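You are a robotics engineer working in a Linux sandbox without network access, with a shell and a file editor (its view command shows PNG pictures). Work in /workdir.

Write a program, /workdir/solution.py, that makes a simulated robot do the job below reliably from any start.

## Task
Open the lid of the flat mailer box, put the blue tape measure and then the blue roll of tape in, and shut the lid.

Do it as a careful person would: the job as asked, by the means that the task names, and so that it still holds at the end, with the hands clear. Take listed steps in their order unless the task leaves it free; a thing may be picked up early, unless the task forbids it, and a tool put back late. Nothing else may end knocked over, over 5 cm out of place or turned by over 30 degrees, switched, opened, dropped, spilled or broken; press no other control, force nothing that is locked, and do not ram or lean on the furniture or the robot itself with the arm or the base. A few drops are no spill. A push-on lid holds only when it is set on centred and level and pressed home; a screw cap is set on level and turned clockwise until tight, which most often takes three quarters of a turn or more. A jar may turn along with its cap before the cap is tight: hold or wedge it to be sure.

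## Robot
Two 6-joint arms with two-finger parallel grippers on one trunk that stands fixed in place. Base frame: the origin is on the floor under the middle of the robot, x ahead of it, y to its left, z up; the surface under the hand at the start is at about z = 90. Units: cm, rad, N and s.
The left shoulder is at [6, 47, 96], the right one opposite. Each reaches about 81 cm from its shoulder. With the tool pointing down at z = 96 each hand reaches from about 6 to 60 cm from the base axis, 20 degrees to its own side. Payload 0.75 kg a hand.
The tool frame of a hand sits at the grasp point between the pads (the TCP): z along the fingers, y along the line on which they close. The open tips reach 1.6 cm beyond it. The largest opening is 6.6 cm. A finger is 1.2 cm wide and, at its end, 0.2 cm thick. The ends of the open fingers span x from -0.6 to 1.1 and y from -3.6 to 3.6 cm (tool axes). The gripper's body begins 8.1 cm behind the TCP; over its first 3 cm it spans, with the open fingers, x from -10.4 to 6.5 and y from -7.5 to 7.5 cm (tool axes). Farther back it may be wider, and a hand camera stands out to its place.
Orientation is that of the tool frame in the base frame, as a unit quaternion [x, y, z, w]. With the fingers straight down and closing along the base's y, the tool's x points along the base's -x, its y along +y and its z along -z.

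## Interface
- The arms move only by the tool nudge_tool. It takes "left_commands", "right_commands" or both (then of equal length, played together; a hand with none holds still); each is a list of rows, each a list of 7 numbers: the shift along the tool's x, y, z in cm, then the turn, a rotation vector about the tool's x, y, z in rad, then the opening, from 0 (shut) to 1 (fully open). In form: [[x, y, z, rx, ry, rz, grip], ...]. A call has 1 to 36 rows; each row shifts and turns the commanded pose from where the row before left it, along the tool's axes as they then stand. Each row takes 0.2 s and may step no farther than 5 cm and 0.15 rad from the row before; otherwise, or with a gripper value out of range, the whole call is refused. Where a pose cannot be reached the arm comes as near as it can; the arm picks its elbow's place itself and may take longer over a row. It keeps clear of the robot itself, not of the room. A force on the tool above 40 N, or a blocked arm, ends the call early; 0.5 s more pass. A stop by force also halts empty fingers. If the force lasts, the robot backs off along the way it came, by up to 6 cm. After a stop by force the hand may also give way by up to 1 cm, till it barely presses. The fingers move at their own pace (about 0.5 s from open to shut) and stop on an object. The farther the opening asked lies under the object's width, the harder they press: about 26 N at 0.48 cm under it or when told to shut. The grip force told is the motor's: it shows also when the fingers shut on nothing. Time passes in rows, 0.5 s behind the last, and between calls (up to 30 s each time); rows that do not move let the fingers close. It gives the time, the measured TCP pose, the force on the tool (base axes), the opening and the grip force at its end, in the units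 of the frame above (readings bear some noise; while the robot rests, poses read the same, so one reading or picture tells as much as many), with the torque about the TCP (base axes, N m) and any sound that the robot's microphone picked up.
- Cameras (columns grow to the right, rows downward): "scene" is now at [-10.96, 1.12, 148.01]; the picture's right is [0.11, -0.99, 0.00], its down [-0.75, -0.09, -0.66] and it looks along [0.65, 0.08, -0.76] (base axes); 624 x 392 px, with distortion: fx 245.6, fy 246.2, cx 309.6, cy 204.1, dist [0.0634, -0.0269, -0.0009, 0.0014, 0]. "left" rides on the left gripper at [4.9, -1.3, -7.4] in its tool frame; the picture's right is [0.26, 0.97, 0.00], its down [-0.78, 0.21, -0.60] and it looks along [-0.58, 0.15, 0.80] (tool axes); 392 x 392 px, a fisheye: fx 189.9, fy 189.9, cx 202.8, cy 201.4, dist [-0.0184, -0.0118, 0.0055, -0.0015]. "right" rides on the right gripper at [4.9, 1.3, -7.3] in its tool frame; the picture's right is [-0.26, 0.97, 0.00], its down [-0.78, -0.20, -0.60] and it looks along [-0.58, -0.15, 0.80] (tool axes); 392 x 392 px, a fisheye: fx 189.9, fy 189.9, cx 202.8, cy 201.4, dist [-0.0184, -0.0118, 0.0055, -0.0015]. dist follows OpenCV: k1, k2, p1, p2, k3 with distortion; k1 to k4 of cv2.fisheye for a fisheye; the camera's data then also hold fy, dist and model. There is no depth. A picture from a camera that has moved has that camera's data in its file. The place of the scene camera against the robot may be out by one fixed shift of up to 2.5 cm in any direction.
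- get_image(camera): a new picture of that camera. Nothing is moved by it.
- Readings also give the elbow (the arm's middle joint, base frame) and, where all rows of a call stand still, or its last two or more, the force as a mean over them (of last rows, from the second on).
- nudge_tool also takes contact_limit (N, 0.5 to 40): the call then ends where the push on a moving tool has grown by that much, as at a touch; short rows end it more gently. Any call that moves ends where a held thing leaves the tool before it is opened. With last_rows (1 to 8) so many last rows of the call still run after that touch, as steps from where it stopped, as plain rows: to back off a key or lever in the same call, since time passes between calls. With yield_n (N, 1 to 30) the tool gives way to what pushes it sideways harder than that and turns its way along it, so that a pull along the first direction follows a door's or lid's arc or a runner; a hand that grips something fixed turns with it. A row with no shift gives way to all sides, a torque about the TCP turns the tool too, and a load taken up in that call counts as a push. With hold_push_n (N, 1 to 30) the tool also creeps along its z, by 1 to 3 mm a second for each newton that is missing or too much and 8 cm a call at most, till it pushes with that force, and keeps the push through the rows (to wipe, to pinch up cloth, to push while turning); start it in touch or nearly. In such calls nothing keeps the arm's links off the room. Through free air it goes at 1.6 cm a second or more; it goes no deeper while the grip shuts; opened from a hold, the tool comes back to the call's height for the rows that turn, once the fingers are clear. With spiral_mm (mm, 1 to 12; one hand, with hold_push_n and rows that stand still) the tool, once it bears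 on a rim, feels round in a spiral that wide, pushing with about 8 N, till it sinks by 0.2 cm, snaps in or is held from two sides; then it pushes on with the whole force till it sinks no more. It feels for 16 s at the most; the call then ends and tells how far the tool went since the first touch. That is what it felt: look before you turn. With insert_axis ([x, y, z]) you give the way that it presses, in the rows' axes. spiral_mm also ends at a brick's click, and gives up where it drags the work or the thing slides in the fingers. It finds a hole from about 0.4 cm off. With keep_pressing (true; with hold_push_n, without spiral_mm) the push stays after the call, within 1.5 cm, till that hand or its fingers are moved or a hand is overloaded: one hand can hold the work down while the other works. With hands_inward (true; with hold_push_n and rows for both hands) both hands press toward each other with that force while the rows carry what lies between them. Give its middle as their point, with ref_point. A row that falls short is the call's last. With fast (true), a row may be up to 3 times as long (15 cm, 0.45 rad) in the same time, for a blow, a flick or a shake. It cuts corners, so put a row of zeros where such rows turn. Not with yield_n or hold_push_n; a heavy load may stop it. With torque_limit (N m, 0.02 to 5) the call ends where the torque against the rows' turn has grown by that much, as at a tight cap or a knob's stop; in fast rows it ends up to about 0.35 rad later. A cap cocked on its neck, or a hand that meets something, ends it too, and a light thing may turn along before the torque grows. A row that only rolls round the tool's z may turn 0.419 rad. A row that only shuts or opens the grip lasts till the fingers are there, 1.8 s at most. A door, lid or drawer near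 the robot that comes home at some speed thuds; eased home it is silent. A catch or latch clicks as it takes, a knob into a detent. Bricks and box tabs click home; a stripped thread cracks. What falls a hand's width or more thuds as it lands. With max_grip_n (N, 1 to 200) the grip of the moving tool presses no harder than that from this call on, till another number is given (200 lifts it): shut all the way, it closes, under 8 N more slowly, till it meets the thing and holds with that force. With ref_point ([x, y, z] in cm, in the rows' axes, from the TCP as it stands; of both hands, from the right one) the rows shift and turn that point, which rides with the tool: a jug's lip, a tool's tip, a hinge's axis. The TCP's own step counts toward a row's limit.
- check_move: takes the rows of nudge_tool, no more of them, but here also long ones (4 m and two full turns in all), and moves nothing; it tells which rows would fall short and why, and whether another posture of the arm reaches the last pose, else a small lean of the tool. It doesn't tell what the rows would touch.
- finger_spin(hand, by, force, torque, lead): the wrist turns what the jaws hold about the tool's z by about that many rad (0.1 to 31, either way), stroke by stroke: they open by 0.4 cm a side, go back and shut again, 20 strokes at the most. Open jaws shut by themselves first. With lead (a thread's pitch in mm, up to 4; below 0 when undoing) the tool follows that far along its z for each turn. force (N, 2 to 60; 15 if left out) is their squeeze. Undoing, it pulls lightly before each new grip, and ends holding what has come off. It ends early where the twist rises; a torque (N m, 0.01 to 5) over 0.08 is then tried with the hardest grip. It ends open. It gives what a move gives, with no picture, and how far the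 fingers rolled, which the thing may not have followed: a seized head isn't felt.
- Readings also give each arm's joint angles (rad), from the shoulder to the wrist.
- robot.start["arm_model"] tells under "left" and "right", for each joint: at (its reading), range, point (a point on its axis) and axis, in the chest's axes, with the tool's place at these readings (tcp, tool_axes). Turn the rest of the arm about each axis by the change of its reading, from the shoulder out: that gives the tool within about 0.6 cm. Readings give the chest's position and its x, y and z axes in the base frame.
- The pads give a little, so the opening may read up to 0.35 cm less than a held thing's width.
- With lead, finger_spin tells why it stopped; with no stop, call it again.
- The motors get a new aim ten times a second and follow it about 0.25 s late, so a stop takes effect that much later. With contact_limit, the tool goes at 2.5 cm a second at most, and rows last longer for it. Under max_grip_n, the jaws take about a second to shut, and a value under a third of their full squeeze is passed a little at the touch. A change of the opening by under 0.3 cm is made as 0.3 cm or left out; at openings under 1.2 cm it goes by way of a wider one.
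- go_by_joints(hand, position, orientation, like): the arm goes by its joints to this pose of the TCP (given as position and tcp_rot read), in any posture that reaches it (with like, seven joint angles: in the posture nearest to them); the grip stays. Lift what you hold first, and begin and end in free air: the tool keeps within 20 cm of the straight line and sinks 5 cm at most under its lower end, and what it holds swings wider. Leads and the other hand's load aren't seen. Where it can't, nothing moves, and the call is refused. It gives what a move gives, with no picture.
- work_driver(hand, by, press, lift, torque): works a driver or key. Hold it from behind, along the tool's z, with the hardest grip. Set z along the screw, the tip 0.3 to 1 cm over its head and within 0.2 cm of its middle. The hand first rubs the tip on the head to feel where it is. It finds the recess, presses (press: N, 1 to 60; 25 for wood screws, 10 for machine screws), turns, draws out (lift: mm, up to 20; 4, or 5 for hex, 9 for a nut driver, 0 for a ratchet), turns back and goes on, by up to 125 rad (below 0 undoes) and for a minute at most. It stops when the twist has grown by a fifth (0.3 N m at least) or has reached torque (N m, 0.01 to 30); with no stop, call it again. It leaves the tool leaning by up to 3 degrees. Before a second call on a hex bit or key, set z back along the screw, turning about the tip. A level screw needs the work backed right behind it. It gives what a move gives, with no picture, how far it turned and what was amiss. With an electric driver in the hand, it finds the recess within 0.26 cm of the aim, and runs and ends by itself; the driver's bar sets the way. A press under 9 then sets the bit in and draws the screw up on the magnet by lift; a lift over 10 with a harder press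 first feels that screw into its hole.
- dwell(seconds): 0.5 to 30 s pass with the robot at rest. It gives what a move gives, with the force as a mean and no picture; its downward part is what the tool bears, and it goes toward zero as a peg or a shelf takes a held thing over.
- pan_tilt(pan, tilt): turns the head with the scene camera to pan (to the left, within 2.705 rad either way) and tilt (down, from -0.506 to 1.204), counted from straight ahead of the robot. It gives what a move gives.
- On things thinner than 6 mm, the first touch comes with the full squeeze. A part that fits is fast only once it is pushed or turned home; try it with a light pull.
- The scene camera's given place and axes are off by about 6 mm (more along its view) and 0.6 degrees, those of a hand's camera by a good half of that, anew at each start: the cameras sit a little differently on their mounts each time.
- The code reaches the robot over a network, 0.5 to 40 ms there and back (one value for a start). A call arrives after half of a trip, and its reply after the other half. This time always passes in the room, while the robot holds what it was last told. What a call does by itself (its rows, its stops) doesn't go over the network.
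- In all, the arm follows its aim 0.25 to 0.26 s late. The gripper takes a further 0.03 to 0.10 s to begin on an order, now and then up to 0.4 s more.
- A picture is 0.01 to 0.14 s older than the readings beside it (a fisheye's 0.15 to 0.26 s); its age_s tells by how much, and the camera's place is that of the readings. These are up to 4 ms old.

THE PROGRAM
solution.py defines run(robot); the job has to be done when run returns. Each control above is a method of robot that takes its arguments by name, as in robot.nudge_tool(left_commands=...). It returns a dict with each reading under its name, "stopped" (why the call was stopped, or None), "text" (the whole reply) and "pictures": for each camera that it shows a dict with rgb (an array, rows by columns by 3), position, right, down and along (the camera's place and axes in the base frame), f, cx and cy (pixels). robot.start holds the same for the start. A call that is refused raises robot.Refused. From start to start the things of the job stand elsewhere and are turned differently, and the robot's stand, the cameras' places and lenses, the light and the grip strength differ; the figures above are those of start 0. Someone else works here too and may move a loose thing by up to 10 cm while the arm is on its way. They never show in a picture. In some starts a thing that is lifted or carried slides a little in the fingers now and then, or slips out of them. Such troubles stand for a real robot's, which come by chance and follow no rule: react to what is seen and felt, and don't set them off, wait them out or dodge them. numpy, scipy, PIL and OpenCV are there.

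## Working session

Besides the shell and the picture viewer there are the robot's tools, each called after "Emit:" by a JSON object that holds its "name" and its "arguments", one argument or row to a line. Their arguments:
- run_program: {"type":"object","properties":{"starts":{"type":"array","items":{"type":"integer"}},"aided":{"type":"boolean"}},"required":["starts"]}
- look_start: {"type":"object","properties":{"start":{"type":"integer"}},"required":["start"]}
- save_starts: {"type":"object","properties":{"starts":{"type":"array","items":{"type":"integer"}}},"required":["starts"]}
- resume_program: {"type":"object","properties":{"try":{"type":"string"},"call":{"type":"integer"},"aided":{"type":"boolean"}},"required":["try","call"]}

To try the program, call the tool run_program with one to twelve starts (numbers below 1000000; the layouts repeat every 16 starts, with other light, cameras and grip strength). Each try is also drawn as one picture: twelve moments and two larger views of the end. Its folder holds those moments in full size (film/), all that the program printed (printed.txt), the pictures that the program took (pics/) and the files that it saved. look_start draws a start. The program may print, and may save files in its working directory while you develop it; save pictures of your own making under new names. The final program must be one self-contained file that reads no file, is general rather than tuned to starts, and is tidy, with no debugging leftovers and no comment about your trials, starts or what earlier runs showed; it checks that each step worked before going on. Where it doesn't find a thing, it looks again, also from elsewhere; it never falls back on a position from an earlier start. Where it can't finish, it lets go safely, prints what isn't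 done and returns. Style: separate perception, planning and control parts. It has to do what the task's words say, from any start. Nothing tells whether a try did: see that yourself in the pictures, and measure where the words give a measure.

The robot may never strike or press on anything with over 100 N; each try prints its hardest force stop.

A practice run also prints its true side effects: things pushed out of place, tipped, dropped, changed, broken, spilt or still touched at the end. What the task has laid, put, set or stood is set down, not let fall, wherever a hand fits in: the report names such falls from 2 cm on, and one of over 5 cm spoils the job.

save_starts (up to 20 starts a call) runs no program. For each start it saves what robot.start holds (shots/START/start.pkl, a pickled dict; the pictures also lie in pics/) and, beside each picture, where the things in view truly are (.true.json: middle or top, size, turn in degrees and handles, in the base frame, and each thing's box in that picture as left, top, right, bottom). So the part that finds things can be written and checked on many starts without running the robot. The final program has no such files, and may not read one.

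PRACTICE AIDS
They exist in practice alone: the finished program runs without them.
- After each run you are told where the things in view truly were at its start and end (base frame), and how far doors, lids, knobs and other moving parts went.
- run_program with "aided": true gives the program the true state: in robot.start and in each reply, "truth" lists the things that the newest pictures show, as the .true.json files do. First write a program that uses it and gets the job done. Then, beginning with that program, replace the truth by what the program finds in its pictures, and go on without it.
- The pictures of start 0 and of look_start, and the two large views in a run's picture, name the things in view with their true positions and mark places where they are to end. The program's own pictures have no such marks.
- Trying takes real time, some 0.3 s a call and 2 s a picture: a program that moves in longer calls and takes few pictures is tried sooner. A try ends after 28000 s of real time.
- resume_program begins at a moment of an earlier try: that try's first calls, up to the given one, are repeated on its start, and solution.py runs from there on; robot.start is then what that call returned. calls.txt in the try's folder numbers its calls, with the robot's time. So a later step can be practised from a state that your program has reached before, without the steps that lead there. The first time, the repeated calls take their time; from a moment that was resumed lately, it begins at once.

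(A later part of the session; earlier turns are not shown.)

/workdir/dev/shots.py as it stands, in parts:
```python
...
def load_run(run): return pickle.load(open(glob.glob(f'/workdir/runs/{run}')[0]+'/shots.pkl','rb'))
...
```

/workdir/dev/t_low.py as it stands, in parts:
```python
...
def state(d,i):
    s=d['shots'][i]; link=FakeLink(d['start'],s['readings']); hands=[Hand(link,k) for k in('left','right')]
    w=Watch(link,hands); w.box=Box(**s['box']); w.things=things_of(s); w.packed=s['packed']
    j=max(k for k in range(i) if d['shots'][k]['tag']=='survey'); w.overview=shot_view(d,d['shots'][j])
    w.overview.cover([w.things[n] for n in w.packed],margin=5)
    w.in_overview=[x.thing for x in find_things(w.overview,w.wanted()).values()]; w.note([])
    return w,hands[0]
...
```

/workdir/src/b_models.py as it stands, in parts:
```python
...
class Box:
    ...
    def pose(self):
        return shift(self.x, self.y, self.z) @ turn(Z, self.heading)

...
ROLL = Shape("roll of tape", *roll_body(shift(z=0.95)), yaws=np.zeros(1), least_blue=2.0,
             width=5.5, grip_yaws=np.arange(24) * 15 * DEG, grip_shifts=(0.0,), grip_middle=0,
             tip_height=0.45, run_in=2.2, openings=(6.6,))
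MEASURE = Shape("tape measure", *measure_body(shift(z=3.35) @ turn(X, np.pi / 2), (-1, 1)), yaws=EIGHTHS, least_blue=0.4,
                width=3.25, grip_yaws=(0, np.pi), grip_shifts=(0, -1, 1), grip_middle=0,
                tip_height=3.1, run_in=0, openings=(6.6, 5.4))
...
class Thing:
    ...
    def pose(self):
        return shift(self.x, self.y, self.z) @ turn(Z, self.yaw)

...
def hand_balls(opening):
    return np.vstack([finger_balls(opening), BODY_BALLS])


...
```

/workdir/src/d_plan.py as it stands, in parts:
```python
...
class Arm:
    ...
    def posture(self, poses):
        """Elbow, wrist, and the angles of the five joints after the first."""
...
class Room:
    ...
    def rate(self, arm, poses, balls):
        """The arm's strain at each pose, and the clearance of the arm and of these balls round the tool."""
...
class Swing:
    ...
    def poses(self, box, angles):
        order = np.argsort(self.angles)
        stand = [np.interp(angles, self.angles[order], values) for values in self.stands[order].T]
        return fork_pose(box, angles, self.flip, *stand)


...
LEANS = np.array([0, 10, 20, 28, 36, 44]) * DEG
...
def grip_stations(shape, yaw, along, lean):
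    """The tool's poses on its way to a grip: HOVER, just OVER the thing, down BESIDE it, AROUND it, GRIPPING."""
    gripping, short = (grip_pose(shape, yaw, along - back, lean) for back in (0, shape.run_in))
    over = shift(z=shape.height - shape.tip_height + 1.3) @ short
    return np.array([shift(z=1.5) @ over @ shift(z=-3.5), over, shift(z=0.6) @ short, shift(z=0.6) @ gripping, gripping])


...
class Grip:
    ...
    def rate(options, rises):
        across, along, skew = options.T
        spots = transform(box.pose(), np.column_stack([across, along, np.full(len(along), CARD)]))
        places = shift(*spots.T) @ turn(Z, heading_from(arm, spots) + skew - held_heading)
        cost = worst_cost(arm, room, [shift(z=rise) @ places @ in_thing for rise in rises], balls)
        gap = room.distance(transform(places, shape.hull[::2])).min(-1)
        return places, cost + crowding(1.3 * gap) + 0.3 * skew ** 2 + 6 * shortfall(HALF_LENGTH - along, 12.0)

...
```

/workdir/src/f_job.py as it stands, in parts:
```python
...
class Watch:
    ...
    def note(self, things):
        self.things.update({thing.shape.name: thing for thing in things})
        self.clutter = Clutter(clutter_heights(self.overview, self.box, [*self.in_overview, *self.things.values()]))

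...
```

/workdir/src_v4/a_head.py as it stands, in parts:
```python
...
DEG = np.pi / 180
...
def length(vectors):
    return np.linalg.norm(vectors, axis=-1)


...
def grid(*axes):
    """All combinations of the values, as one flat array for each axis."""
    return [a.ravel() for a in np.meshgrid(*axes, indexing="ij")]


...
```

Emit:
{"name": "run_program", "arguments": {
  "starts": [105,97,101,100],
  "aided": true
}}

```text
start 105: the program ran to its end; ended at 418 s after 166 calls; force stops 0; side effects: none; picture: runs/035_start105/film.png
truly, at the start (base frame, cm): white-lined mailer box lid middle [42.3, -16.0, 99.0], turned to -0.0 degrees (shut 0.0, open 150.0); tape measure middle [31.4, 27.3, 93.3], turned 10.0 degrees; white-lined mailer box middle [42.3, -16.0, 94.4], turned 85.0 degrees; insulating tape roll middle [30.2, 19.9, 90.9], turned 92.0 degrees; cable reel fourth socket flap middle [56.8, 59.4, 106.4], turned to 0.0 degrees (shut 0.0, open 95.0); cable reel first socket flap middle [60.4, 55.3, 109.6], turned to 0.0 degrees (shut 0.0, open 95.0); staple gun lever middle [54.8, 30.6, 103.2], turned to -0.0 degrees (shut 0.0, open 22.0); cable reel third socket flap middle [58.8, 57.0, 100.9], turned to -0.0 degrees (shut 0.0, open 95.0); cable reel second socket flap middle [62.5, 53.0, 104.1], turned to -0.0 degrees (shut 0.0, open 95.0); staple gun middle [54.5, 28.6, 96.1], turned -99.0 degrees; tape gun middle [42.6, -74.9, 93.3], turned -86.0 degrees; tape gun tape roll middle [49.8, -68.8, 92.8], turned to 0.1 degrees (shut 0.0, open 360.0); order box long front flap middle [60.4, -25.0, 104.6], turned to 108.0 degrees (shut 0.0, open 190.0); cable reel drum middle [65.4, 61.3, 105.2], turned to 0.0 degrees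 (shut 0.0, open 360.0); tape gun middle [63.8, -53.6, 93.3], turned -112.0 degrees; order box short right flap middle [70.0, -37.7, 104.2], turned to 102.0 degrees (shut 0.0, open 190.0)
truly, at the end (base frame, cm): white-lined mailer box lid middle [43.7, -16.4, 99.0], turned to -0.0 degrees (shut 0.0, open 150.0); tape measure middle [46.0, -10.7, 92.0], turned -68.0 degrees; white-lined mailer box middle [43.7, -16.4, 94.4], turned 82.0 degrees; insulating tape roll middle [43.2, -2.7, 91.3], turned 54.0 degrees; cable reel fourth socket flap middle [56.8, 59.4, 106.4], turned to 0.0 degrees (shut 0.0, open 95.0); marker cap middle [42.8, -91.0, 91.0], turned -84.0 degrees; cable reel first socket flap middle [60.4, 55.3, 109.6], turned to 0.0 degrees (shut 0.0, open 95.0); tape gun middle [42.6, -74.9, 93.3], turned -86.0 degrees; staple gun lever middle [54.8, 30.6, 103.2], turned to -0.0 degrees (shut 0.0, open 22.0); cable reel third socket flap middle [58.8, 57.0, 100.9], turned to -0.0 degrees (shut 0.0, open 95.0); tape gun pressure roller middle [47.0, -80.3, 93.6], turned to -0.0 degrees (shut 0.0, open 360.0); cable reel second socket flap middle [62.5, 53.0, 104.1], turned to -0.0 degrees (shut 0.0, open 95.0); staple gun middle [54.5, 28.6, 96.1], turned -99.0 degrees; marker pen middle [48.2, -90.4, 90.8], turned -84.0 degrees; sachet middle [36.4, -116.4, 90.8]; cable reel drum middle [65.4, 61.3, 105.2], turned to 0.0 degrees (shut 0.0, open 360.0)
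truly, parts that move: white-lined mailer box lid turns from 0 (shut) to 150 (open) degrees: -0 at the start, -0 to 150 on the way, -0 at the end; cable reel fourth socket flap turns from 0 (shut) to 95 (open) degrees: 0 at the start, 0 to 0 on the way, 0 at the end; cable reel first socket flap turns from 0 (shut) to 95 (open) degrees: 0 at the start, 0 to 0 on the way, 0 at the end; staple gun lever turns from 0 (shut) to 22 (open) degrees: -0 at the start, -0 to -0 on the way, -0 at the end; cable reel third socket flap turns from 0 (shut) to 95 (open) degrees: -0 at the start, -0 to -0 on the way, -0 at the end; cable reel second socket flap turns from 0 (shut) to 95 (open) degrees: -0 at the start, -0 to -0 on the way, -0 at the end; tape gun tape roll turns from 0 (shut) to 360 (open) degrees: 0.1 at the start, 0.1 to 0.1 on the way, 0.1 at the end; order box long front flap turns from 0 (shut) to 190 (open) degrees: 108 at the start, 108 to 108 on the way, 108 at the end
Trying the tape measure again: tipped on purpose.
Trying the tape measure again: the fingers closed to 0.0 cm.
Done: both things are in the box, and its lid is shut.

start 97: the program ran to its end; ended at 684 s after 245 calls; force stops 0; side effects: none; picture: runs/035_start97/film.png
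truly, at the start (base frame, cm): white-lined mailer box lid middle [42.8, -4.5, 99.0], turned to -0.0 degrees (shut 0.0, open 150.0); tape measure middle [33.9, 31.7, 93.3], turned 115.0 degrees; white-lined mailer box middle [42.8, -4.5, 94.4], turned 87.0 degrees; insulating tape roll middle [43.9, 31.7, 90.9], turned -40.0 degrees; staple gun lever middle [54.8, 35.6, 103.2], turned to -0.0 degrees (shut 0.0, open 22.0); cable reel fourth socket flap middle [56.8, 64.4, 106.4], turned to 0.0 degrees (shut 0.0, open 95.0); cable reel first socket flap middle [60.4, 60.3, 109.6], turned to 0.0 degrees (shut 0.0, open 95.0); tape gun middle [42.6, -69.9, 93.3], turned -86.0 degrees; staple gun middle [54.5, 33.6, 96.1], turned -99.0 degrees; tape gun tape roll middle [49.8, -63.8, 92.8], turned to 0.1 degrees (shut 0.0, open 360.0); white-lined mailer box end flap middle [32.4, 19.4, 94.6], turned to 43.0 degrees (shut 0.0, open 120.0); cable reel third socket flap middle [58.8, 62.0, 100.9], turned to -0.0 degrees (shut 0.0, open 95.0); cable reel second socket flap middle [62.5, 58.0, 104.1], turned to -0.0 degrees (shut 0.0, open 95.0); tape gun pressure roller middle [47.0, -75.3, 93.6], turned to -0.0 degrees (shut 0.0, open 360.0); tape gun middle [63.8, -48.6, 93.3], turned -112.0 degrees; staple gun magazine slider middle [52.9, 23.4, 91.6], slid to 0.0 (shut 0.0, open 9.0)
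truly, at the end (base frame, cm): white-lined mailer box lid middle [17.0, -2.1, 106.2], turned to 150.0 degrees (shut 0.0, open 150.0); tape measure middle [27.8, 26.7, 91.6], turned 9.0 degrees; white-lined mailer box middle [43.9, -4.8, 94.4], turned 84.0 degrees; insulating tape roll middle [44.8, 31.5, 90.9], turned -24.0 degrees; staple gun lever middle [54.8, 35.6, 103.2], turned to -0.0 degrees (shut 0.0, open 22.0); marker cap middle [42.8, -86.0, 91.0], turned -84.0 degrees; sachet middle [42.8, -94.5, 90.8]; cable reel fourth socket flap middle [56.8, 64.4, 106.4], turned to 0.0 degrees (shut 0.0, open 95.0); cable reel first socket flap middle [60.4, 60.3, 109.6], turned to 0.0 degrees (shut 0.0, open 95.0); staple gun middle [54.5, 33.6, 96.1], turned -99.0 degrees; tape gun middle [42.6, -69.9, 93.3], turned -86.0 degrees; white-lined mailer box end flap middle [34.7, 19.6, 94.6], turned to 43.0 degrees (shut 0.0, open 120.0); tape gun pressure roller middle [47.0, -75.3, 93.6], turned to -0.0 degrees (shut 0.0, open 360.0); cable reel third socket flap middle [58.8, 62.0, 100.9], turned to -0.0 degrees (shut 0.0, open 95.0); sachet middle [36.4, -111.4, 90.8]; cable reel second socket flap middle [62.5, 58.0, 104.1], turned to -0.0 degrees (shut 0.0, open 95.0)
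truly, parts that move: white-lined mailer box lid turns from 0 (shut) to 150 (open) degrees: -0 at the start, -0 to 150 on the way, 150 at the end; staple gun lever turns from 0 (shut) to 22 (open) degrees: -0 at the start, -0 to -0 on the way, -0 at the end; cable reel fourth socket flap turns from 0 (shut) to 95 (open) degrees: 0 at the start, 0 to 0 on the way, 0 at the end; cable reel first socket flap turns from 0 (shut) to 95 (open) degrees: 0 at the start, 0 to 0 on the way, 0 at the end; tape gun tape roll turns from 0 (shut) to 360 (open) degrees: 0.1 at the start, 0.1 to 0.1 on the way, 0.1 at the end; white-lined mailer box end flap turns from 0 (shut) to 120 (open) degrees: 43 at the start, 43 to 43 on the way, 43 at the end; cable reel third socket flap turns from 0 (shut) to 95 (open) degrees: -0 at the start, -0 to -0 on the way, -0 at the end; cable reel second socket flap turns from 0 (shut) to 95 (open) degrees: -0 at the start, -0 to -0 on the way, -0 at the end
Trying the tape measure again: tipped on purpose.
Trying the tape measure again: the fingers closed to 0.0 cm.
Trying the tape measure again: the fingers closed to 0.0 cm.
Trying the tape measure again: the left hand was stopped: stopped in row 5 (left hand): the held thing left the tool; the commanded pose is now the measured one.
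Trying the tape measure again: the left hand was stopped: stopped in row 6 (left hand): the held thing left the tool; the commanded pose is now the measured one.
Trying the tape measure again: the left hand was stopped: stopped in row 6 (left hand): the held thing left the tool; the commanded pose is now the measured one.
Trying the tape measure again: the left hand was stopped: stopped in row 4 (left hand): the held thing left the tool; the commanded pose is now the measured one.
Trying the tape measure again: the left hand was stopped: stopped in row 4 (left hand): the held thing left the tool; the commanded pose is now the measured one.
Stopped, as the tape measure could not be put in. Not done: put the tape measure in, put the roll of tape in, shut the lid.

start 101: the program ran to its end; ended at 166 s after 72 calls; force stops 0; side effects: mailer flap was changed; picture: runs/035_start101/film.png
truly, at the start (base frame, cm): white-lined mailer box lid middle [43.7, -9.6, 99.0], turned to -0.0 degrees (shut 0.0, open 150.0); tape measure middle [42.6, 19.8, 93.3], turned 93.0 degrees; white-lined mailer box middle [43.7, -9.6, 94.4], turned 97.0 degrees; insulating tape roll middle [50.4, 23.1, 90.9], turned -23.0 degrees; staple gun lever middle [59.8, 35.6, 103.2], turned to -0.0 degrees (shut 0.0, open 22.0); tape gun middle [47.6, -69.9, 93.3], turned -86.0 degrees; cable reel fourth socket flap middle [61.8, 64.4, 106.4], turned to 0.0 degrees (shut 0.0, open 95.0); tape gun tape roll middle [54.8, -63.8, 92.8], turned to 0.1 degrees (shut 0.0, open 360.0); staple gun middle [59.5, 33.6, 96.1], turned -99.0 degrees; cable reel first socket flap middle [65.4, 60.3, 109.6], turned to 0.0 degrees (shut 0.0, open 95.0); cable reel third socket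 flap middle [63.8, 62.0, 100.9], turned to -0.0 degrees (shut 0.0, open 95.0); cable reel second socket flap middle [67.5, 58.0, 104.1], turned to -0.0 degrees (shut 0.0, open 95.0); white-lined mailer box end flap middle [29.3, 12.1, 94.6], turned to 43.0 degrees (shut 0.0, open 120.0); tape gun pressure roller middle [52.0, -75.3, 93.6], turned to -0.0 degrees (shut 0.0, open 360.0); staple gun magazine slider middle [57.9, 23.4, 91.6], slid to 0.0 (shut 0.0, open 9.0); tape gun middle [68.8, -48.6, 93.3], turned -112.0 degrees
truly, at the end (base frame, cm): white-lined mailer box lid middle [18.9, -11.4, 106.2], turned to 150.0 degrees (shut 0.0, open 150.0); tape measure middle [44.4, 21.4, 93.3], turned 94.0 degrees; white-lined mailer box middle [46.0, -10.3, 94.4], turned 92.0 degrees; insulating tape roll middle [50.4, 23.1, 90.9], turned -23.0 degrees; white-lined mailer box end flap middle [32.2, 13.3, 94.6], turned to 65.8 degrees (shut 0.0, open 120.0); staple gun magazine slider middle [57.9, 23.4, 91.6], slid to 0.0 (shut 0.0, open 9.0); staple gun lever middle [59.8, 35.6, 103.2], turned to -0.0 degrees (shut 0.0, open 22.0); staple gun middle [59.5, 33.6, 96.1], turned -99.0 degrees; marker cap middle [47.8, -86.0, 91.0], turned -84.0 degrees; sachet middle [47.8, -94.5, 90.8]; tape gun middle [47.6, -69.9, 93.3], turned -86.0 degrees; sachet middle [41.4, -111.4, 90.8]; tape gun pressure roller middle [52.0, -75.3, 93.6], turned to -0.0 degrees (shut 0.0, open 360.0); marker pen middle [53.2, -85.4, 90.8], turned -84.0 degrees; order box short left flap middle [75.0, -7.3, 104.2], turned to 102.0 degrees (shut 0.0, open 190.0)
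truly, parts that move: white-lined mailer box lid turns from 0 (shut) to 150 (open) degrees: -0 at the start, -0 to 150 on the way, 150 at the end; staple gun lever turns from 0 (shut) to 22 (open) degrees: -0 at the start, -0 to -0 on the way, -0 at the end; cable reel fourth socket flap turns from 0 (shut) to 95 (open) degrees: 0 at the start, 0 to 0 on the way, 0 at the end; tape gun tape roll turns from 0 (shut) to 360 (open) degrees: 0.1 at the start, 0.1 to 0.1 on the way, 0.1 at the end; cable reel first socket flap turns from 0 (shut) to 95 (open) degrees: 0 at the start, 0 to 0 on the way, 0 at the end; cable reel third socket flap turns from 0 (shut) to 95 (open) degrees: -0 at the start, -0 to -0 on the way, -0 at the end; cable reel second socket flap turns from 0 (shut) to 95 (open) degrees: -0 at the start, -0 to -0 on the way, -0 at the end; white-lined mailer box end flap turns from 0 (shut) to 120 (open) degrees: 43 at the start, 43 to 65.8 on the way, 65.8 at the end
Trying the tape measure again: tipped on purpose.
Trying the tape measure again: there is no free way for the arm.
Trying the tape measure again: there is no free way for the arm.
Trying the tape measure again: there is no free way for the arm.
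Trying the tape measure again: there is no free way for the arm.
Trying the tape measure again: there is no free way for the arm.
Trying the tape measure again: there is no free way for the arm.
Trying the tape measure again: there is no free way for the arm.
Stopped, as the tape measure could not be put in. Not done: put the tape measure in, put the roll of tape in, shut the lid.
The hands stay where they are, as there is no free way for the arm.

start 100: the program ran to its end; ended at 326 s after 131 calls; force stops 0; side effects: tape measure was dropped, not set down; tape measure was let fall 7 cm into its place; picture: runs/035_start100/film.png
truly, at the start (base frame, cm): white-lined mailer box lid middle [39.0, -13.3, 99.0], turned to -0.0 degrees (shut 0.0, open 150.0); tape measure middle [29.8, 31.4, 93.3], turned -51.0 degrees; white-lined mailer box middle [39.0, -13.3, 94.4], turned -90.0 degrees; insulating tape roll middle [37.4, 18.8, 90.9], turned 80.0 degrees; cable reel fourth socket flap middle [56.8, 59.4, 106.4], turned to 0.0 degrees (shut 0.0, open 95.0); white-lined mailer box end flap middle [50.6, -36.5, 94.6], turned to 43.0 degrees (shut 0.0, open 120.0); cable reel first socket flap middle [60.4, 55.3, 109.6], turned to 0.0 degrees (shut 0.0, open 95.0); staple gun lever middle [54.8, 30.6, 103.2], turned to -0.0 degrees (shut 0.0, open 22.0); cable reel third socket flap middle [58.8, 57.0, 100.9], turned to -0.0 degrees (shut 0.0, open 95.0); cable reel second socket flap middle [62.5, 53.0, 104.1], turned to -0.0 degrees (shut 0.0, open 95.0); staple gun middle [54.5, 28.6, 96.1], turned -99.0 degrees; tape gun middle [42.6, -74.9, 93.3], turned -86.0 degrees; tape gun tape roll middle [49.8, -68.8, 92.8], turned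 to 0.1 degrees (shut 0.0, open 360.0); order box long front flap middle [60.4, -25.0, 104.6], turned to 108.0 degrees (shut 0.0, open 190.0); cable reel drum middle [65.4, 61.3, 105.2], turned to 0.0 degrees (shut 0.0, open 360.0); tape gun middle [63.8, -53.6, 93.3], turned -112.0 degrees
truly, at the end (base frame, cm): white-lined mailer box lid middle [39.2, -13.2, 99.0], turned to -0.0 degrees (shut 0.0, open 150.0); tape measure middle [41.9, 0.3, 93.8], turned -158.0 degrees; white-lined mailer box middle [39.2, -13.2, 94.4], turned -90.0 degrees; insulating tape roll middle [34.1, -1.1, 91.3], turned 86.0 degrees; cable reel fourth socket flap middle [56.8, 59.4, 106.4], turned to 0.0 degrees (shut 0.0, open 95.0); white-lined mailer box end flap middle [51.0, -36.4, 94.6], turned to 43.0 degrees (shut 0.0, open 120.0); cable reel first socket flap middle [60.4, 55.3, 109.6], turned to 0.0 degrees (shut 0.0, open 95.0); staple gun lever middle [54.8, 30.6, 103.2], turned to -0.0 degrees (shut 0.0, open 22.0); cable reel third socket flap middle [58.8, 57.0, 100.9], turned to -0.0 degrees (shut 0.0, open 95.0); cable reel second socket flap middle [62.5, 53.0, 104.1], turned to -0.0 degrees (shut 0.0, open 95.0); staple gun middle [54.5, 28.6, 96.1], turned -99.0 degrees; tape gun middle [42.6, -74.9, 93.3], turned -86.0 degrees; tape gun tape roll middle [49.8, -68.8, 92.8], turned to 0.1 degrees (shut 0.0, open 360.0); order box long front flap middle [60.4, -25.0, 104.6], turned to 108.0 degrees (shut 0.0, open 190.0); cable reel drum middle [65.4, 61.3, 105.2], turned to 0.0 degrees (shut 0.0, open 360.0); tape gun middle [63.8, -53.6, 93.3], turned -112.0 degrees
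truly, parts that move: white-lined mailer box lid turns from 0 (shut) to 150 (open) degrees: -0 at the start, -0 to 100.9 on the way, -0 at the end; cable reel fourth socket flap turns from 0 (shut) to 95 (open) degrees: 0 at the start, 0 to 0 on the way, 0 at the end; white-lined mailer box end flap turns from 0 (shut) to 120 (open) degrees: 43 at the start, 43 to 43 on the way, 43 at the end; cable reel first socket flap turns from 0 (shut) to 95 (open) degrees: 0 at the start, 0 to 0 on the way, 0 at the end; staple gun lever turns from 0 (shut) to 22 (open) degrees: -0 at the start, -0 to -0 on the way, -0 at the end; cable reel third socket flap turns from 0 (shut) to 95 (open) degrees: -0 at the start, -0 to -0 on the way, -0 at the end; cable reel second socket flap turns from 0 (shut) to 95 (open) degrees: -0 at the start, -0 to -0 on the way, -0 at the end; tape gun tape roll turns from 0 (shut) to 360 (open) degrees: 0.1 at the start, 0.1 to 0.1 on the way, 0.1 at the end
Trying the tape measure again: tipped on purpose.
Trying the tape measure again: the left hand was stopped: stopped in row 30 (left hand): the held thing left the tool; the commanded pose is now the measured one.
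Trying the tape measure again: the tape measure cannot be reached and brought into the box.
Done: both things are in the box, and its lid is shut.
```

```bash
cd /workdir && for r in 100 101; do echo == $r; grep -v " box \[" runs/035_start$r/log.txt | cut -c1-200; done
```

```text
== 100
#2 s0 find_box [ 37.6 -14.  180.4   0. ] err [-1.4 -0.7  0.4  0. ] offset [ 0.   0.  -0.3]
#3 s1 survey tape [ 27.7  30.7  90.  -46.8] err [-2.1 -0.7  0.   4.2] roll [35.6 18.2 90.   0. ] err [-1.8 -0.6  0.   0. ]
#6 s2 calibrate True [ 38.7 -13.2 180.4   0. ] err [-0.3  0.1  0.4  0. ] offset [ 1.2  0.8 -0.3]
#10 s4 survey tape [ 28.8  31.6  90.  -46.7] err [-1.   0.2  0.   4.3] roll [36.8 19.  90.   0. ] err [-0.6  0.2  0.   0. ]
#15 s6 forked right 0 [23 23 23 23 23 23 23 23 23 23] [  6   6  -1  -1  -1  -1  -1  -1  -8 -16] [0 0 0 0 0 0 0 0 0 0]
#26 s13 survey tape [ 28.8  31.6  90.  -48.1] err [-1.   0.2  0.   2.9] roll [36.8 19.  90.   0. ] err [-0.6  0.2  0.   0. ]
#29 s14 close tape [ 29.6  31.3  90.1 -49.2] err [-0.2 -0.1  0.1  1.8] hand [ 28.6  32.  104.3]
#33 s15 close tape [ 29.4  31.4  90.3 -51.3] err [-0.4  0.   0.3 -0.3] hand [29.8 31.3 99.8]
#38 s15 lower True [ 0.1 -0.   1.1] [0.5 0.7 8.1]
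#42 s15 fingers 0 3.19 at [29.4 31.4 95. ] lean 10
#46 s16 fingers 6.6 6.59 at [30.9 33.2 95.9] lean 42
MISHAP tipped
#48 s16 fingers 6.6 6.59 at [ 31.2  32.9 103.3] lean 43
#52 s18 survey tapeL [ 30.7  34.7  90.  -43.7] err [-0.9  0.3  0.   3.3] roll [36.7 18.9 90.   0. ] err [-0.7  0.1  0.   0. ]
#55 s19 close tapeL [ 31.6  34.3  90.2 -43.5] err [ 0.  -0.1  0.2  3.5] hand [ 24.9  37.4 101.1]
#59 s20 close tapeL [ 36.2  25.6  90.  -85.3] err [  0.5  -1.1  -0.  -37.3] hand [27.1 36.1 96.8]
#62 s21 close tapeL [ 35.6  26.8  89.8 -49.3] err [-0.1  0.1 -0.2 -1.3] hand [ 33.3  31.8 101. ]
#65 s22 close tapeL [ 35.7  26.3  90.1 -44.9] err [ 0.  -0.4  0.1  3.1] hand [ 30.   30.1 100.6]
#69 s23 close tapeL [ 35.6  26.2  90.2 -49.8] err [-0.1 -0.5  0.2 -1.8] hand [31.2 28.3 96.7]
#71 s23 lower True [ 0.1 -0.1  0.1] [ 0.4 -0.9  8.5]
#75 s23 fingers 0 6.1 at [33.9 27.  93.4] lean 28
  #78 STOP stopped in row 30 (left hand): the held thing left the tool; the commanded pose is now the measured one 
#79 s24 fingers 6.6 6.61 at [ 42.6  -0.5 102. ] lean 27
#84 s26 survey roll [36.8 19.  90.   0. ] err [-0.6  0.2  0.   0. ] tape [41.7  0.5 90.  25.9] err [-0.2  0.1  0.5  3.9]
#85 s26 fingers 6.6 6.61 at [ 30.2  47.6 115.5] lean 1
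#88 s28 survey roll [36.8 19.  90.   0. ] err [-0.6  0.2  0.   0. ] tape [41.7  0.5 90.  25.9] err [-0.2  0.1  0.5  3.9]
#90 s30 survey roll [36.8 19.  90.   0. ] err [-0.6  0.2  0.   0. ]
#93 s31 close roll [37.2 18.6 90.2  0. ] err [-0.2 -0.2  0.2  0. ] hand [ 34.9  20.9 101. ]
#97 s32 close roll [37.  18.5 90.2  0. ] err [-0.4 -0.3  0.2  0. ] hand [35.7 20.1 95.3]
#99 s32 lower True [ 0.1 -0.   0.2] [ 2.3 -1.3  6.6]
#103 s32 fingers 0 4.99 at [37.  18.5 92.4] lean 11
#112 s33 touch_down [ 0.4 -0.1  0.1] aim [-0.   0.  -1.9] [ 5.5 -9.7 14.2]
#114 s34 fingers 6.6 6.61 at [33.6 -1.4 92.9] lean 12
#117 s35 close roll [33.6 -1.5 90.8  0. ] err [-0.5 -0.4  0.4  0. ] hand [ 33.3  -0.9 101.3]
#118 s35 fingers 6.6 6.61 at [ 33.3  -0.9 101.3] lean 11
cpu 149
== 101
#2 s0 find_box [43.1 -9.7  8.2  0. ] err [-0.6 -0.1  1.2  0. ] offset [0.  0.  0.3]
#3 s1 survey tape [ 42.2  19.8  90.  -90. ] err [-0.4  0.   0.  -3. ]
#6 s2 calibrate True [44.  -9.6  8.2  0. ] err [0.3 0.  1.2 0. ] offset [0.9 0.1 0.3]
#10 s4 survey tape [ 43.1  20.   90.  -90.1] err [ 0.5  0.2  0.  -3.1]
#17 s6 forked left 3.141592653589793 [16 16 18 20 23 23 23 23 23 23 23 23 23] [ 35  28  20  13   6  -1  -1  -1  -8 -16 -23 -30 -30] [10  0  0  0  0  0  0  0  0  0  0  0 10]
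#33 s14 survey tape [ 43.2  20.1  90.  -89.6] err [ 0.6  0.3  0.  -2.6]
#36 s15 close tape [43.  18.5 90.8 98.6] err [ 0.4 -1.3  0.8  5.6] hand [ 43.2  18.9 104.6]
#39 s16 close tape [ 43.   18.8  90.7 100.3] err [ 0.4 -1.   0.7  7.3] hand [ 43.2  17.7 103.5]
#44 s17 close tape [43.1 18.8 91.  98.9] err [ 0.5 -1.   1.   5.9] hand [ 43.   18.9 100.4]
#49 s17 lower True [-0.   0.1  0.1] [ 15.3 -11.2   4.2]
#51 s17 fingers 0 3.17 at [43.  18.9 96. ] lean 11
#55 s18 fingers 6.6 6.4 at [40.8 18.6 98.5] lean 42
MISHAP tipped
#57 s18 fingers 6.6 6.58 at [ 40.6  18.3 104.7] lean 41
#59 s18 fingers 6.6 6.58 at [ 40.6  18.3 104.8] lean 41
#61 s18 fingers 6.6 6.58 at [ 40.6  18.3 104.9] lean 41
#63 s18 fingers 6.6 6.58 at [ 40.6  18.3 105. ] lean 41
#65 s18 fingers 6.6 6.58 at [ 40.5  18.2 105. ] lean 41
#67 s18 fingers 6.6 6.58 at [ 40.5  18.2 105.1] lean 41
#69 s18 fingers 6.6 6.58 at [ 40.5  18.2 105.1] lean 41
#71 s18 fingers 6.6 6.58 at [ 40.5  18.2 105.2] lean 41
cpu 67
```

```bash
cd /workdir && for r in 97 105; do echo == $r; grep -v " box \[" runs/035_start$r/log.txt | cut -c1-150 | tail -n +9; done
```

```text
== 97
#42 s16 lower True [ 0.2 -0.   0.9] [ 0.9 -1.6  8.3]
#45 s16 fingers 0 3.22 at [33.6 31.5 95.6] lean 20
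#49 s17 fingers 6.6 6.6 at [35.8 32.9 96.7] lean 46
MISHAP tipped
#51 s17 fingers 6.6 6.6 at [ 36.   32.9 103.6] lean 47
#55 s19 survey tapeL [ 37.   33.2  90.  -65.6] err [ 0.6  0.3  0.  -2.6] roll [44.2 32.1 90.   0. ] err [0.3 0.4 0.  0. ]
#58 s20 close tapeL [ 36.7  32.3  89.9 -58.7] err [ 0.3 -0.6 -0.1  4.3] hand [ 32.3  37.9 101.5]
#62 s21 close tapeL [ 36.7  32.6  90.2 -56.6] err [ 0.3 -0.3  0.2  6.4] hand [32.8 35.4 96.4]
#67 s21 lower True [ 0.2 -0.1  1.2] [0.5 1.3 9.7]
#72 s21 fingers 0 0.0 at [34.9 33.5 93.4] lean 28
#73 s21 fingers 6.6 6.58 at [34.9 33.5 93.4] lean 28
#77 s23 survey tapeL [  39.5   29.7   90.  -174.9] err [  0.4   0.4   0.  -89.9]
#80 s24 close tapeL [ 39.9  29.   89.8 -82.1] err [ 0.8 -0.3 -0.2  2.9] hand [ 33.   31.5 101.4]
#83 s25 close tapeL [ 39.2  28.6  89.9 -79.4] err [ 0.1 -0.7 -0.1  5.6] hand [ 36.5  34.8 100.8]
#87 s26 close tapeL [ 39.4  28.7  90.1 -78.5] err [ 0.3 -0.6  0.1  6.5] hand [36.6 32.8 96.5]
#91 s26 lower True [ 0.4 -0.1  0.5] [ 2.5 -1.7  7.7]
#96 s26 fingers 0 0.0 at [38.  30.4 93.1] lean 28
#97 s26 fingers 6.6 6.58 at [38.  30.3 93.2] lean 28
#101 s28 survey roll [45.1 31.8 90.   0. ] err [0.3 0.3 0.  0. ] tapeL [ 40.6  25.3  90.  245.9] err [ 0.4  0.3  0.  -2.1]
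#104 s29 close tapeL [  40.4   25.4   89.9 -107.5] err [ 0.2  0.4 -0.1  4.5] hand [ 37.5  22.1 100.4]
#107 s30 close tapeL [ 36.6  30.4  89.8 -86.6] err [-0.4  0.4 -0.2 25.4] hand [37.6 21.9 96.4]
#110 s31 close tapeL [  37.2   29.2   89.8 -106.4] err [ 0.2 -0.8 -0.2  5.6] hand [ 34.   36.6 101.2]
#113 s32 close tapeL [  36.8   29.2   89.8 -105.1] err [-0.2 -0.8 -0.2  6.9] hand [ 36.5  35.9 100.7]
#117 s33 close tapeL [  37.    29.2   90.  -106.5] err [-0.  -0.8 -0.   5.5] hand [36.3 34.2 96.2]
#120 s33 lower True [ 0.3 -0.1  0.4] [ 2.4 -1.9  7.1]
#125 s33 fingers 0 6.18 at [36.5 31.2 93.2] lean 28
  #127 STOP stopped in row 5 (left hand): the held thing left the tool; the commanded pose is now the measured one 
#128 s34 fingers 6.6 6.6 at [34.8 31.2 95.4] lean 28
#132 s36 survey roll [45.1 31.9 90.   0. ] err [0.3 0.4 0.  0. ] tapeL [  36.    28.5   90.  -137.2] err [  0.3   0.5   0.  -12.2]
#135 s37 close tapeL [  36.2   28.3   89.8 -124.1] err [ 0.5  0.3 -0.2  0.9] hand [ 30.9  26.8 101.3]
#139 s38 close tapeL [  36.1   28.5   89.9 -120.3] err [ 0.4  0.5 -0.1  4.7] hand [32.4 25.6 96.2]
#143 s39 close tapeL [  35.5   27.3   89.9 -119.7] err [-0.2 -0.7 -0.1  5.3] hand [ 37.1  35.1 101. ]
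#147 s40 close tapeL [  35.5   27.5   90.1 -117.8] err [-0.2 -0.5  0.1  7.2] hand [36.3 32.2 96.5]
#152 s40 lower True [0.1 0.1 1.2] [ 1.2 -0.7  6.4]
#158 s40 fingers 0 6.26 at [35.6 29.6 93.4] lean 28
  #160 STOP stopped in row 6 (left hand): the held thing left the tool; the commanded pose is now the measured one 
#161 s41 fingers 6.6 6.6 at [34.5 31.6 95.6] lean 28
#165 s43 survey roll [45.1 31.9 90.   0. ] err [0.3 0.4 0.  0. ] tapeL [  34.1   28.    90.  -146. ] err [  0.2   0.6   0.  -12. ]
#168 s44 close tapeL [  34.4   27.7   89.8 -131.8] err [ 0.5  0.3 -0.2  2.2] hand [ 29.4  27.3 101.3]
#172 s45 close tapeL [  34.3   27.9   89.8 -128.1] err [ 0.4  0.5 -0.2  5.9] hand [30.4 25.7 95.9]
#176 s46 close tapeL [  33.6   26.7   89.9 -126.1] err [-0.3 -0.7 -0.1  7.9] hand [ 36.2  34.2 101. ]
#180 s47 close tapeL [  33.6   26.7   90.  -127.6] err [-0.3 -0.7  0.   6.4] hand [34.9 31.5 96.4]
#183 s47 lower True [ 0.2 -0.1  0.4] [1.6 0.6 6.2]
#188 s47 fingers 0 6.52 at [34.1 28.7 93.2] lean 28
  #190 STOP stopped in row 6 (left hand): the held thing left the tool; the commanded pose is now the measured one 
#191 s48 fingers 6.6 6.6 at [32.  30.5 96.4] lean 28
#195 s50 survey roll [45.1 31.9 90.   0. ] err [0.3 0.4 0.  0. ] tapeL [  31.7   28.5   90.  -142.6] err [0.1 0.4 0.  4.4]
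#198 s51 close tapeL [  31.    27.5   89.9 -139.7] err [-0.6 -0.6 -0.1  7.3] hand [ 35.3  34.1 101.6]
#201 s52 close tapeL [  31.2   27.7   90.2 -140.9] err [-0.4 -0.4  0.2  6.1] hand [33.5 32.  96.5]
#203 s52 lower True [ 0.1 -0.1  0.5] [2.4 1.2 7.9]
#211 s52 fingers 0 6.24 at [31.7 29.6 93.3] lean 28
  #213 STOP stopped in row 4 (left hand): the held thing left the tool; the commanded pose is now the measured one 
#214 s53 fingers 6.6 6.6 at [31.8 29.6 95.8] lean 28
#218 s55 survey roll [45.1 31.9 90.   0. ] err [0.3 0.4 0.  0. ]
#221 s56 round roll [44.6 32.8 90.   0. ] err [-0.2  1.3 -0.   0. ] tapeL [  30.1   26.8   89.7 -153.7] err [ 0.3 -0.3 -0.3  4.3]
#224 s57 close tapeL [  29.2   26.9   90.2 -151.8] err [-0.6 -0.2  0.2  6.2] hand [ 34.6  31.5 101.3]
#228 s58 close tapeL [  29.4   27.    90.3 -152.6] err [-0.4 -0.1  0.3  5.4] hand [32.5 30.7 96.4]
#231 s58 lower True [ 0.3 -0.1  1. ] [ 2.2 -1.1  7.8]
#239 s58 fingers 0 6.12 at [30.3 28.6 93.5] lean 29
  #241 STOP stopped in row 4 (left hand): the held thing left the tool; the commanded pose is now the measured one 
#242 s59 fingers 6.6 6.55 at [30.3 28.6 95.8] lean 29
cpu 339
== 105
#42 s16 lower True [0.1 0.1 0.4] [-0.1 -2.2  6. ]
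#45 s16 fingers 0 3.19 at [30.3 27.1 95.9] lean 45
#49 s17 fingers 6.6 6.6 at [29.8 30.  96.6] lean 57
MISHAP tipped
#51 s17 fingers 6.6 6.6 at [ 29.7  30.  104.1] lean 57
#55 s19 survey tapeL [30.3 30.2 90.  22.6] err [-0.4 -0.   0.  13.6] roll [29.9 19.9 90.   0. ] err [-0.3  0.   0.   0. ]
#59 s20 close tapeL [30.5 30.7 90.6  5.5] err [-0.2  0.5  0.6 -3.5] hand [ 37.4  30.9 100.8]
#63 s21 close tapeL [30.8 30.  90.3  2.9] err [ 0.1 -0.2  0.3 -6.1] hand [ 23.5  27.7 101.2]
#66 s22 close tapeL [30.8 30.1 90.5  6.9] err [ 0.1 -0.1  0.5 -2.1] hand [26.  28.3 97. ]
#69 s22 lower True [ 0.1 -0.2  0.3] [-0.2 -1.2  6.7]
#74 s22 fingers 0 0.0 at [28.9 28.8 93.6] lean 45
#75 s22 fingers 6.6 6.6 at [28.9 28.9 93.5] lean 44
#79 s24 survey tapeL [ 33.8  31.5  90.  -23.5] err [-0.6  0.1  0.  -5.5] roll [29.9 19.9 90.   0. ] err [-0.3  0.   0.   0. ]
#82 s25 close tapeL [ 34.5  31.3  90.2 -18.6] err [ 0.1 -0.1  0.2 -0.6] hand [ 26.3  32.2 100.3]
#85 s26 close tapeL [ 34.4  31.2  90.4 -20.6] err [-0.  -0.2  0.4 -2.6] hand [29.3 31.5 96.8]
#90 s26 lower True [ 0.2 -0.3  1.1] [-2.3 -2.1  7.6]
#95 s26 fingers 0 6.17 at [32.1 31.1 93.7] lean 45
#103 s27 touch_down [ 0.1 -0.   0.2] aim [0.  0.  0.2] [ 4.2 -4.1  6.7]
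#105 s28 fingers 6.6 6.6 at [44.6 -8.6 94. ] lean 44
#108 s29 close tapeL [  45.8  -10.1   91.1 -160.6] err [-0.3  0.6  0.7 87.4] hand [ 44.6  -8.6 101.6]
#112 s31 survey roll [29.9 19.9 90.   0. ] err [-0.3  0.   0.   0. ]
#115 s32 close roll [29.9 19.9 90.5  0. ] err [-0.3  0.   0.5  0. ] hand [ 26.3  22.3 100. ]
#119 s33 close roll [29.8 19.9 90.5  0. ] err [-0.4  0.   0.5  0. ] hand [27.9 21.3 95.5]
#123 s33 lower True [ 0.1 -0.2  0.4] [ 0.3 -0.5  7.1]
#129 s33 fingers 0 4.93 at [29.7 20.1 92.8] lean 28
#137 s34 touch_down [ 0.2 -0.1 -0.1] aim [ 0.   0.  -0.5] [ 8.6 -7.6 12.8]
#139 s35 fingers 6.6 6.6 at [43.  -2.  92.8] lean 28
#142 s36 close roll [ 43.   -2.3  91.3 -38.1] err [-0.3  0.4  0.9  0. ] hand [ 42.8  -2.  100.8]
#143 s36 fingers 6.6 6.6 at [ 42.9  -2.  100.8] lean 26
#152 s38 forked left 3.141592653589793 [23 23 23 23 23 23 23 23 23 20 18 18 16] [-23 -16  -8  -1  -1  -1  -1  -1  -1   6  13  20  28] [-10 -10 -10   0
cpu 154
```

```bash
cd /workdir/dev && cat rbase.py x3.py; python - <<'E'
from t_low import *
d=load_run('035_start100'); w,h=state(d,27); t=[x for x in w.in_overview if x.shape is not ROLL][0]; w.note(w.in_overview); print(t.shape is MEASURE,t.x,t.y,t.yaw/DEG,w.box)
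room=w.room(without=t.shape.name)
for lean in LEANS:
    yaw,along=grid(t.shape.grip_yaws,(0,)); poses=t.pose()@grip_stations(t.shape,yaw,along,lean)
    for k in (0,4):
        st,cl=room.rate(h.arm,poses[k],hand_balls(6.6)); _,wr,j=h.arm.posture(poses[k])
        print(round(lean/DEG),k,st,cl,'reach',length(wr-h.arm.shoulder),h.arm.upper+h.arm.fore,j.round(2).tolist())
print(h.arm.limits)
E
```

```text
# ---------------- resuming with an open lid (practice only) ----------------
import os, json
def resumed_job(robot):
    n = int(os.getcwd().split('start')[-1].split('_')[0].split('/')[0])
    first = pickle.load(open(f'/workdir/shots/{n}/start.pkl', 'rb'))
    now = dict(first); now.update(robot.dwell(seconds=0.5)); robot.start = first
    job = Job(robot); link = job.watch.link; link.readings.update(now)
    for h in (job.left, job.right): h.aim = h.pose(); h.opening = min(h.width() + 0.05, 6.6)
    w = job.watch; w.wood = {c: wood_colour(first['pictures'][c]['rgb']) for c in ('scene',)}
    for t in json.load(open(f'/workdir/shots/{n}/pics/000_scene.true.json'))['things']: _T[t['name']] = t
    b = find_shut_box(View(first['pictures']['scene'], w.wood['scene'])); tb = _tb(); w.offset = np.array([tb[0] - b.x, tb[1] - b.y, 90 - b.z])
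    w.view('scene'); tb = _tb(); w.box = Box(tb[0], tb[1], tb[2] * DEG, tb[3] * DEG); w.survey()
    return job
def tm():
    t = _T['tape measure']; return '%s yaw %s tilt %s z %s' % (t['centre'], t['yaw'], t['tilt'], t['foot_top_z'])
ERRS = [(0, 0, 0), (0, 0, 0), (0, 0.5, 0), (0, -0.5, 0), (0.5, 0, 6), (-0.5, 0, -6), (0, 0.4, -6), (0, -0.4, 6), (-0.4, -0.4, 0), (0.4, 0.4, 0), (0, 0, 0), (0, 0, 0)]
def _run(robot):
    job = resumed_job(robot); w, h, p = job.watch, job.left, job.packing
    rng = np.random.default_rng(SEED); name = MEASURE.name
    for ex, ey, eyaw in ERRS:
        try:
            p.locate(name)
            grip = p.reach_for(name, None); th = w.things[name]
            if th.shape is not MEASURE_LYING: _log('NOT LYING', tm()); break
            before = tm(); bad = Thing.at(th.shape, th.pose() @ shift(ex, ey) @ turn(Z, eyaw * DEG))
            side = np.sign(to_local(th.pose(), origin(th.pose() @ grip.stations[BESIDE]))[0])
            tag = 'TRIAL err %s side %d lean %.0f' % ((ex, ey, eyaw), side, np.arccos(-grip.in_thing[2, 2]) / DEG)
            _log(tag, before)
            p.grasp(bad, grip); w.view('left'); _log('  gripped', h.width(), tm())
            room = w.room(without=name)
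            places = [shift(rng.uniform(31, 42), rng.uniform(27, 38), 90) @ turn(Z, th.yaw + rng.uniform(-1.2, 1.2)) for _ in range(12)]
            place = min(places[:4], key=lambda q: room.cost(h.arm, (q @ grip.in_thing)[None], hand_balls(6.6))[0])
            h.rise(8); w.view('left'); _log('  lifted', h.width(), tm())
            r = p.set_down(th.shape, grip, place); h.set_fingers(6.6); h.rise(10); w.view('left'); _log('  OK', r, origin(place), tm())
        except Trouble as t:
            _log('  FAILED', t); p.withdraw()
True 41.725111741833295 0.4602770579337357 25.86359205007274 Box(x=np.float64(38.809194338704664), y=np.float64(-12.970210422066717), heading=np.float64(3.147580563658504), lid=np.float64(1.909783509394061), z=np.float64(90.0))
0 0 [1023.49 1022.99] [4. 4.] reach [65.29 65.2 ] 60.581197949526995 [[0.92, 0.2, 0.0, 2.02, -1.36], [0.92, 0.2, -0.0, 2.02, 1.77]]
0 4 [1007.74 1007.44] [4. 4.] reach [61.63 61.53] 60.581197949526995 [[1.07, 0.2, 0.0, 1.88, -1.36], [1.07, 0.2, -0.0, 1.88, 1.77]]
10 0 [1019.6  1027.84] [4. 4.] reach [64.56 66.01] 60.581197949526995 [[0.92, 0.2, 0.19, 1.99, -1.35], [0.93, 0.2, -0.19, 2.05, 1.75]]
10 4 [1005.85 1009.98] [4. 4.] reach [60.98 62.28] 60.581197949526995 [[1.07, 0.2, 0.18, 1.85, -1.37], [1.07, 0.2, -0.18, 1.91, 1.77]]
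20 0 [1015.85 1032.77] [4. 4.] reach [63.77 66.73] 60.581197949526995 [[0.93, 0.2, 0.38, 1.96, -1.35], [0.95, 0.2, -0.38, 2.08, 1.73]]
20 4 [1003.79 1013.  ] [4. 4.] reach [60.35 63.01] 60.581197949526995 [[0.99, 0.37, 0.35, 1.74, -1.42], [1.09, 0.2, -0.36, 1.95, 1.77]]
28 0 [1013.06 1036.43] [4. 4.] reach [63.13 67.22] 60.581197949526995 [[0.95, 0.2, 0.53, 1.94, -1.35], [0.98, 0.2, -0.53, 2.1, 1.71]]
28 4 [   2.8  1015.71] [2.75 4.  ] reach [59.88 63.57] 60.581197949526995 [[0.94, 0.5, 0.49, 1.67, -1.48], [1.11, 0.2, -0.5, 1.97, 1.76]]
36 0 [1010.53 1039.68] [4. 4.] reach [62.48 67.64] 60.581197949526995 [[0.97, 0.2, 0.67, 1.92, -1.36], [1.01, 0.2, -0.68, 2.12, 1.69]]
36 4 [   2.03 1018.65] [3.04 4.  ] reach [59.45 64.1 ] 60.581197949526995 [[0.92, 0.58, 0.63, 1.62, -1.54], [1.14, 0.2, -0.64, 2.0, 1.75]]
44 0 [1008.31 1042.37] [4. 4.] reach [61.83 67.97] 60.581197949526995 [[1.01, 0.2, 0.82, 1.89, -1.37], [1.04, 0.2, -0.82, 2.13, 1.66]]
44 4 [   1.45 1021.78] [3.3 4. ] reach [59.07 64.58] 60.581197949526995 [[0.92, 0.64, 0.77, 1.6, -1.6], [1.17, 0.2, -0.78, 2.02, 1.74]]
[[-1.82  1.22]
 [ 0.03  3.11]
 [-3.05  3.05]
 [-1.83  2.2 ]
 [-3.05  3.05]]
```

Emit:
{"name": "save_starts", "arguments": {
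  "starts": [97]
}}

```text
shots/97: start.pkl, pics/000_scene.true.json, pics/000_right.true.json, pics/000_left.true.json
```

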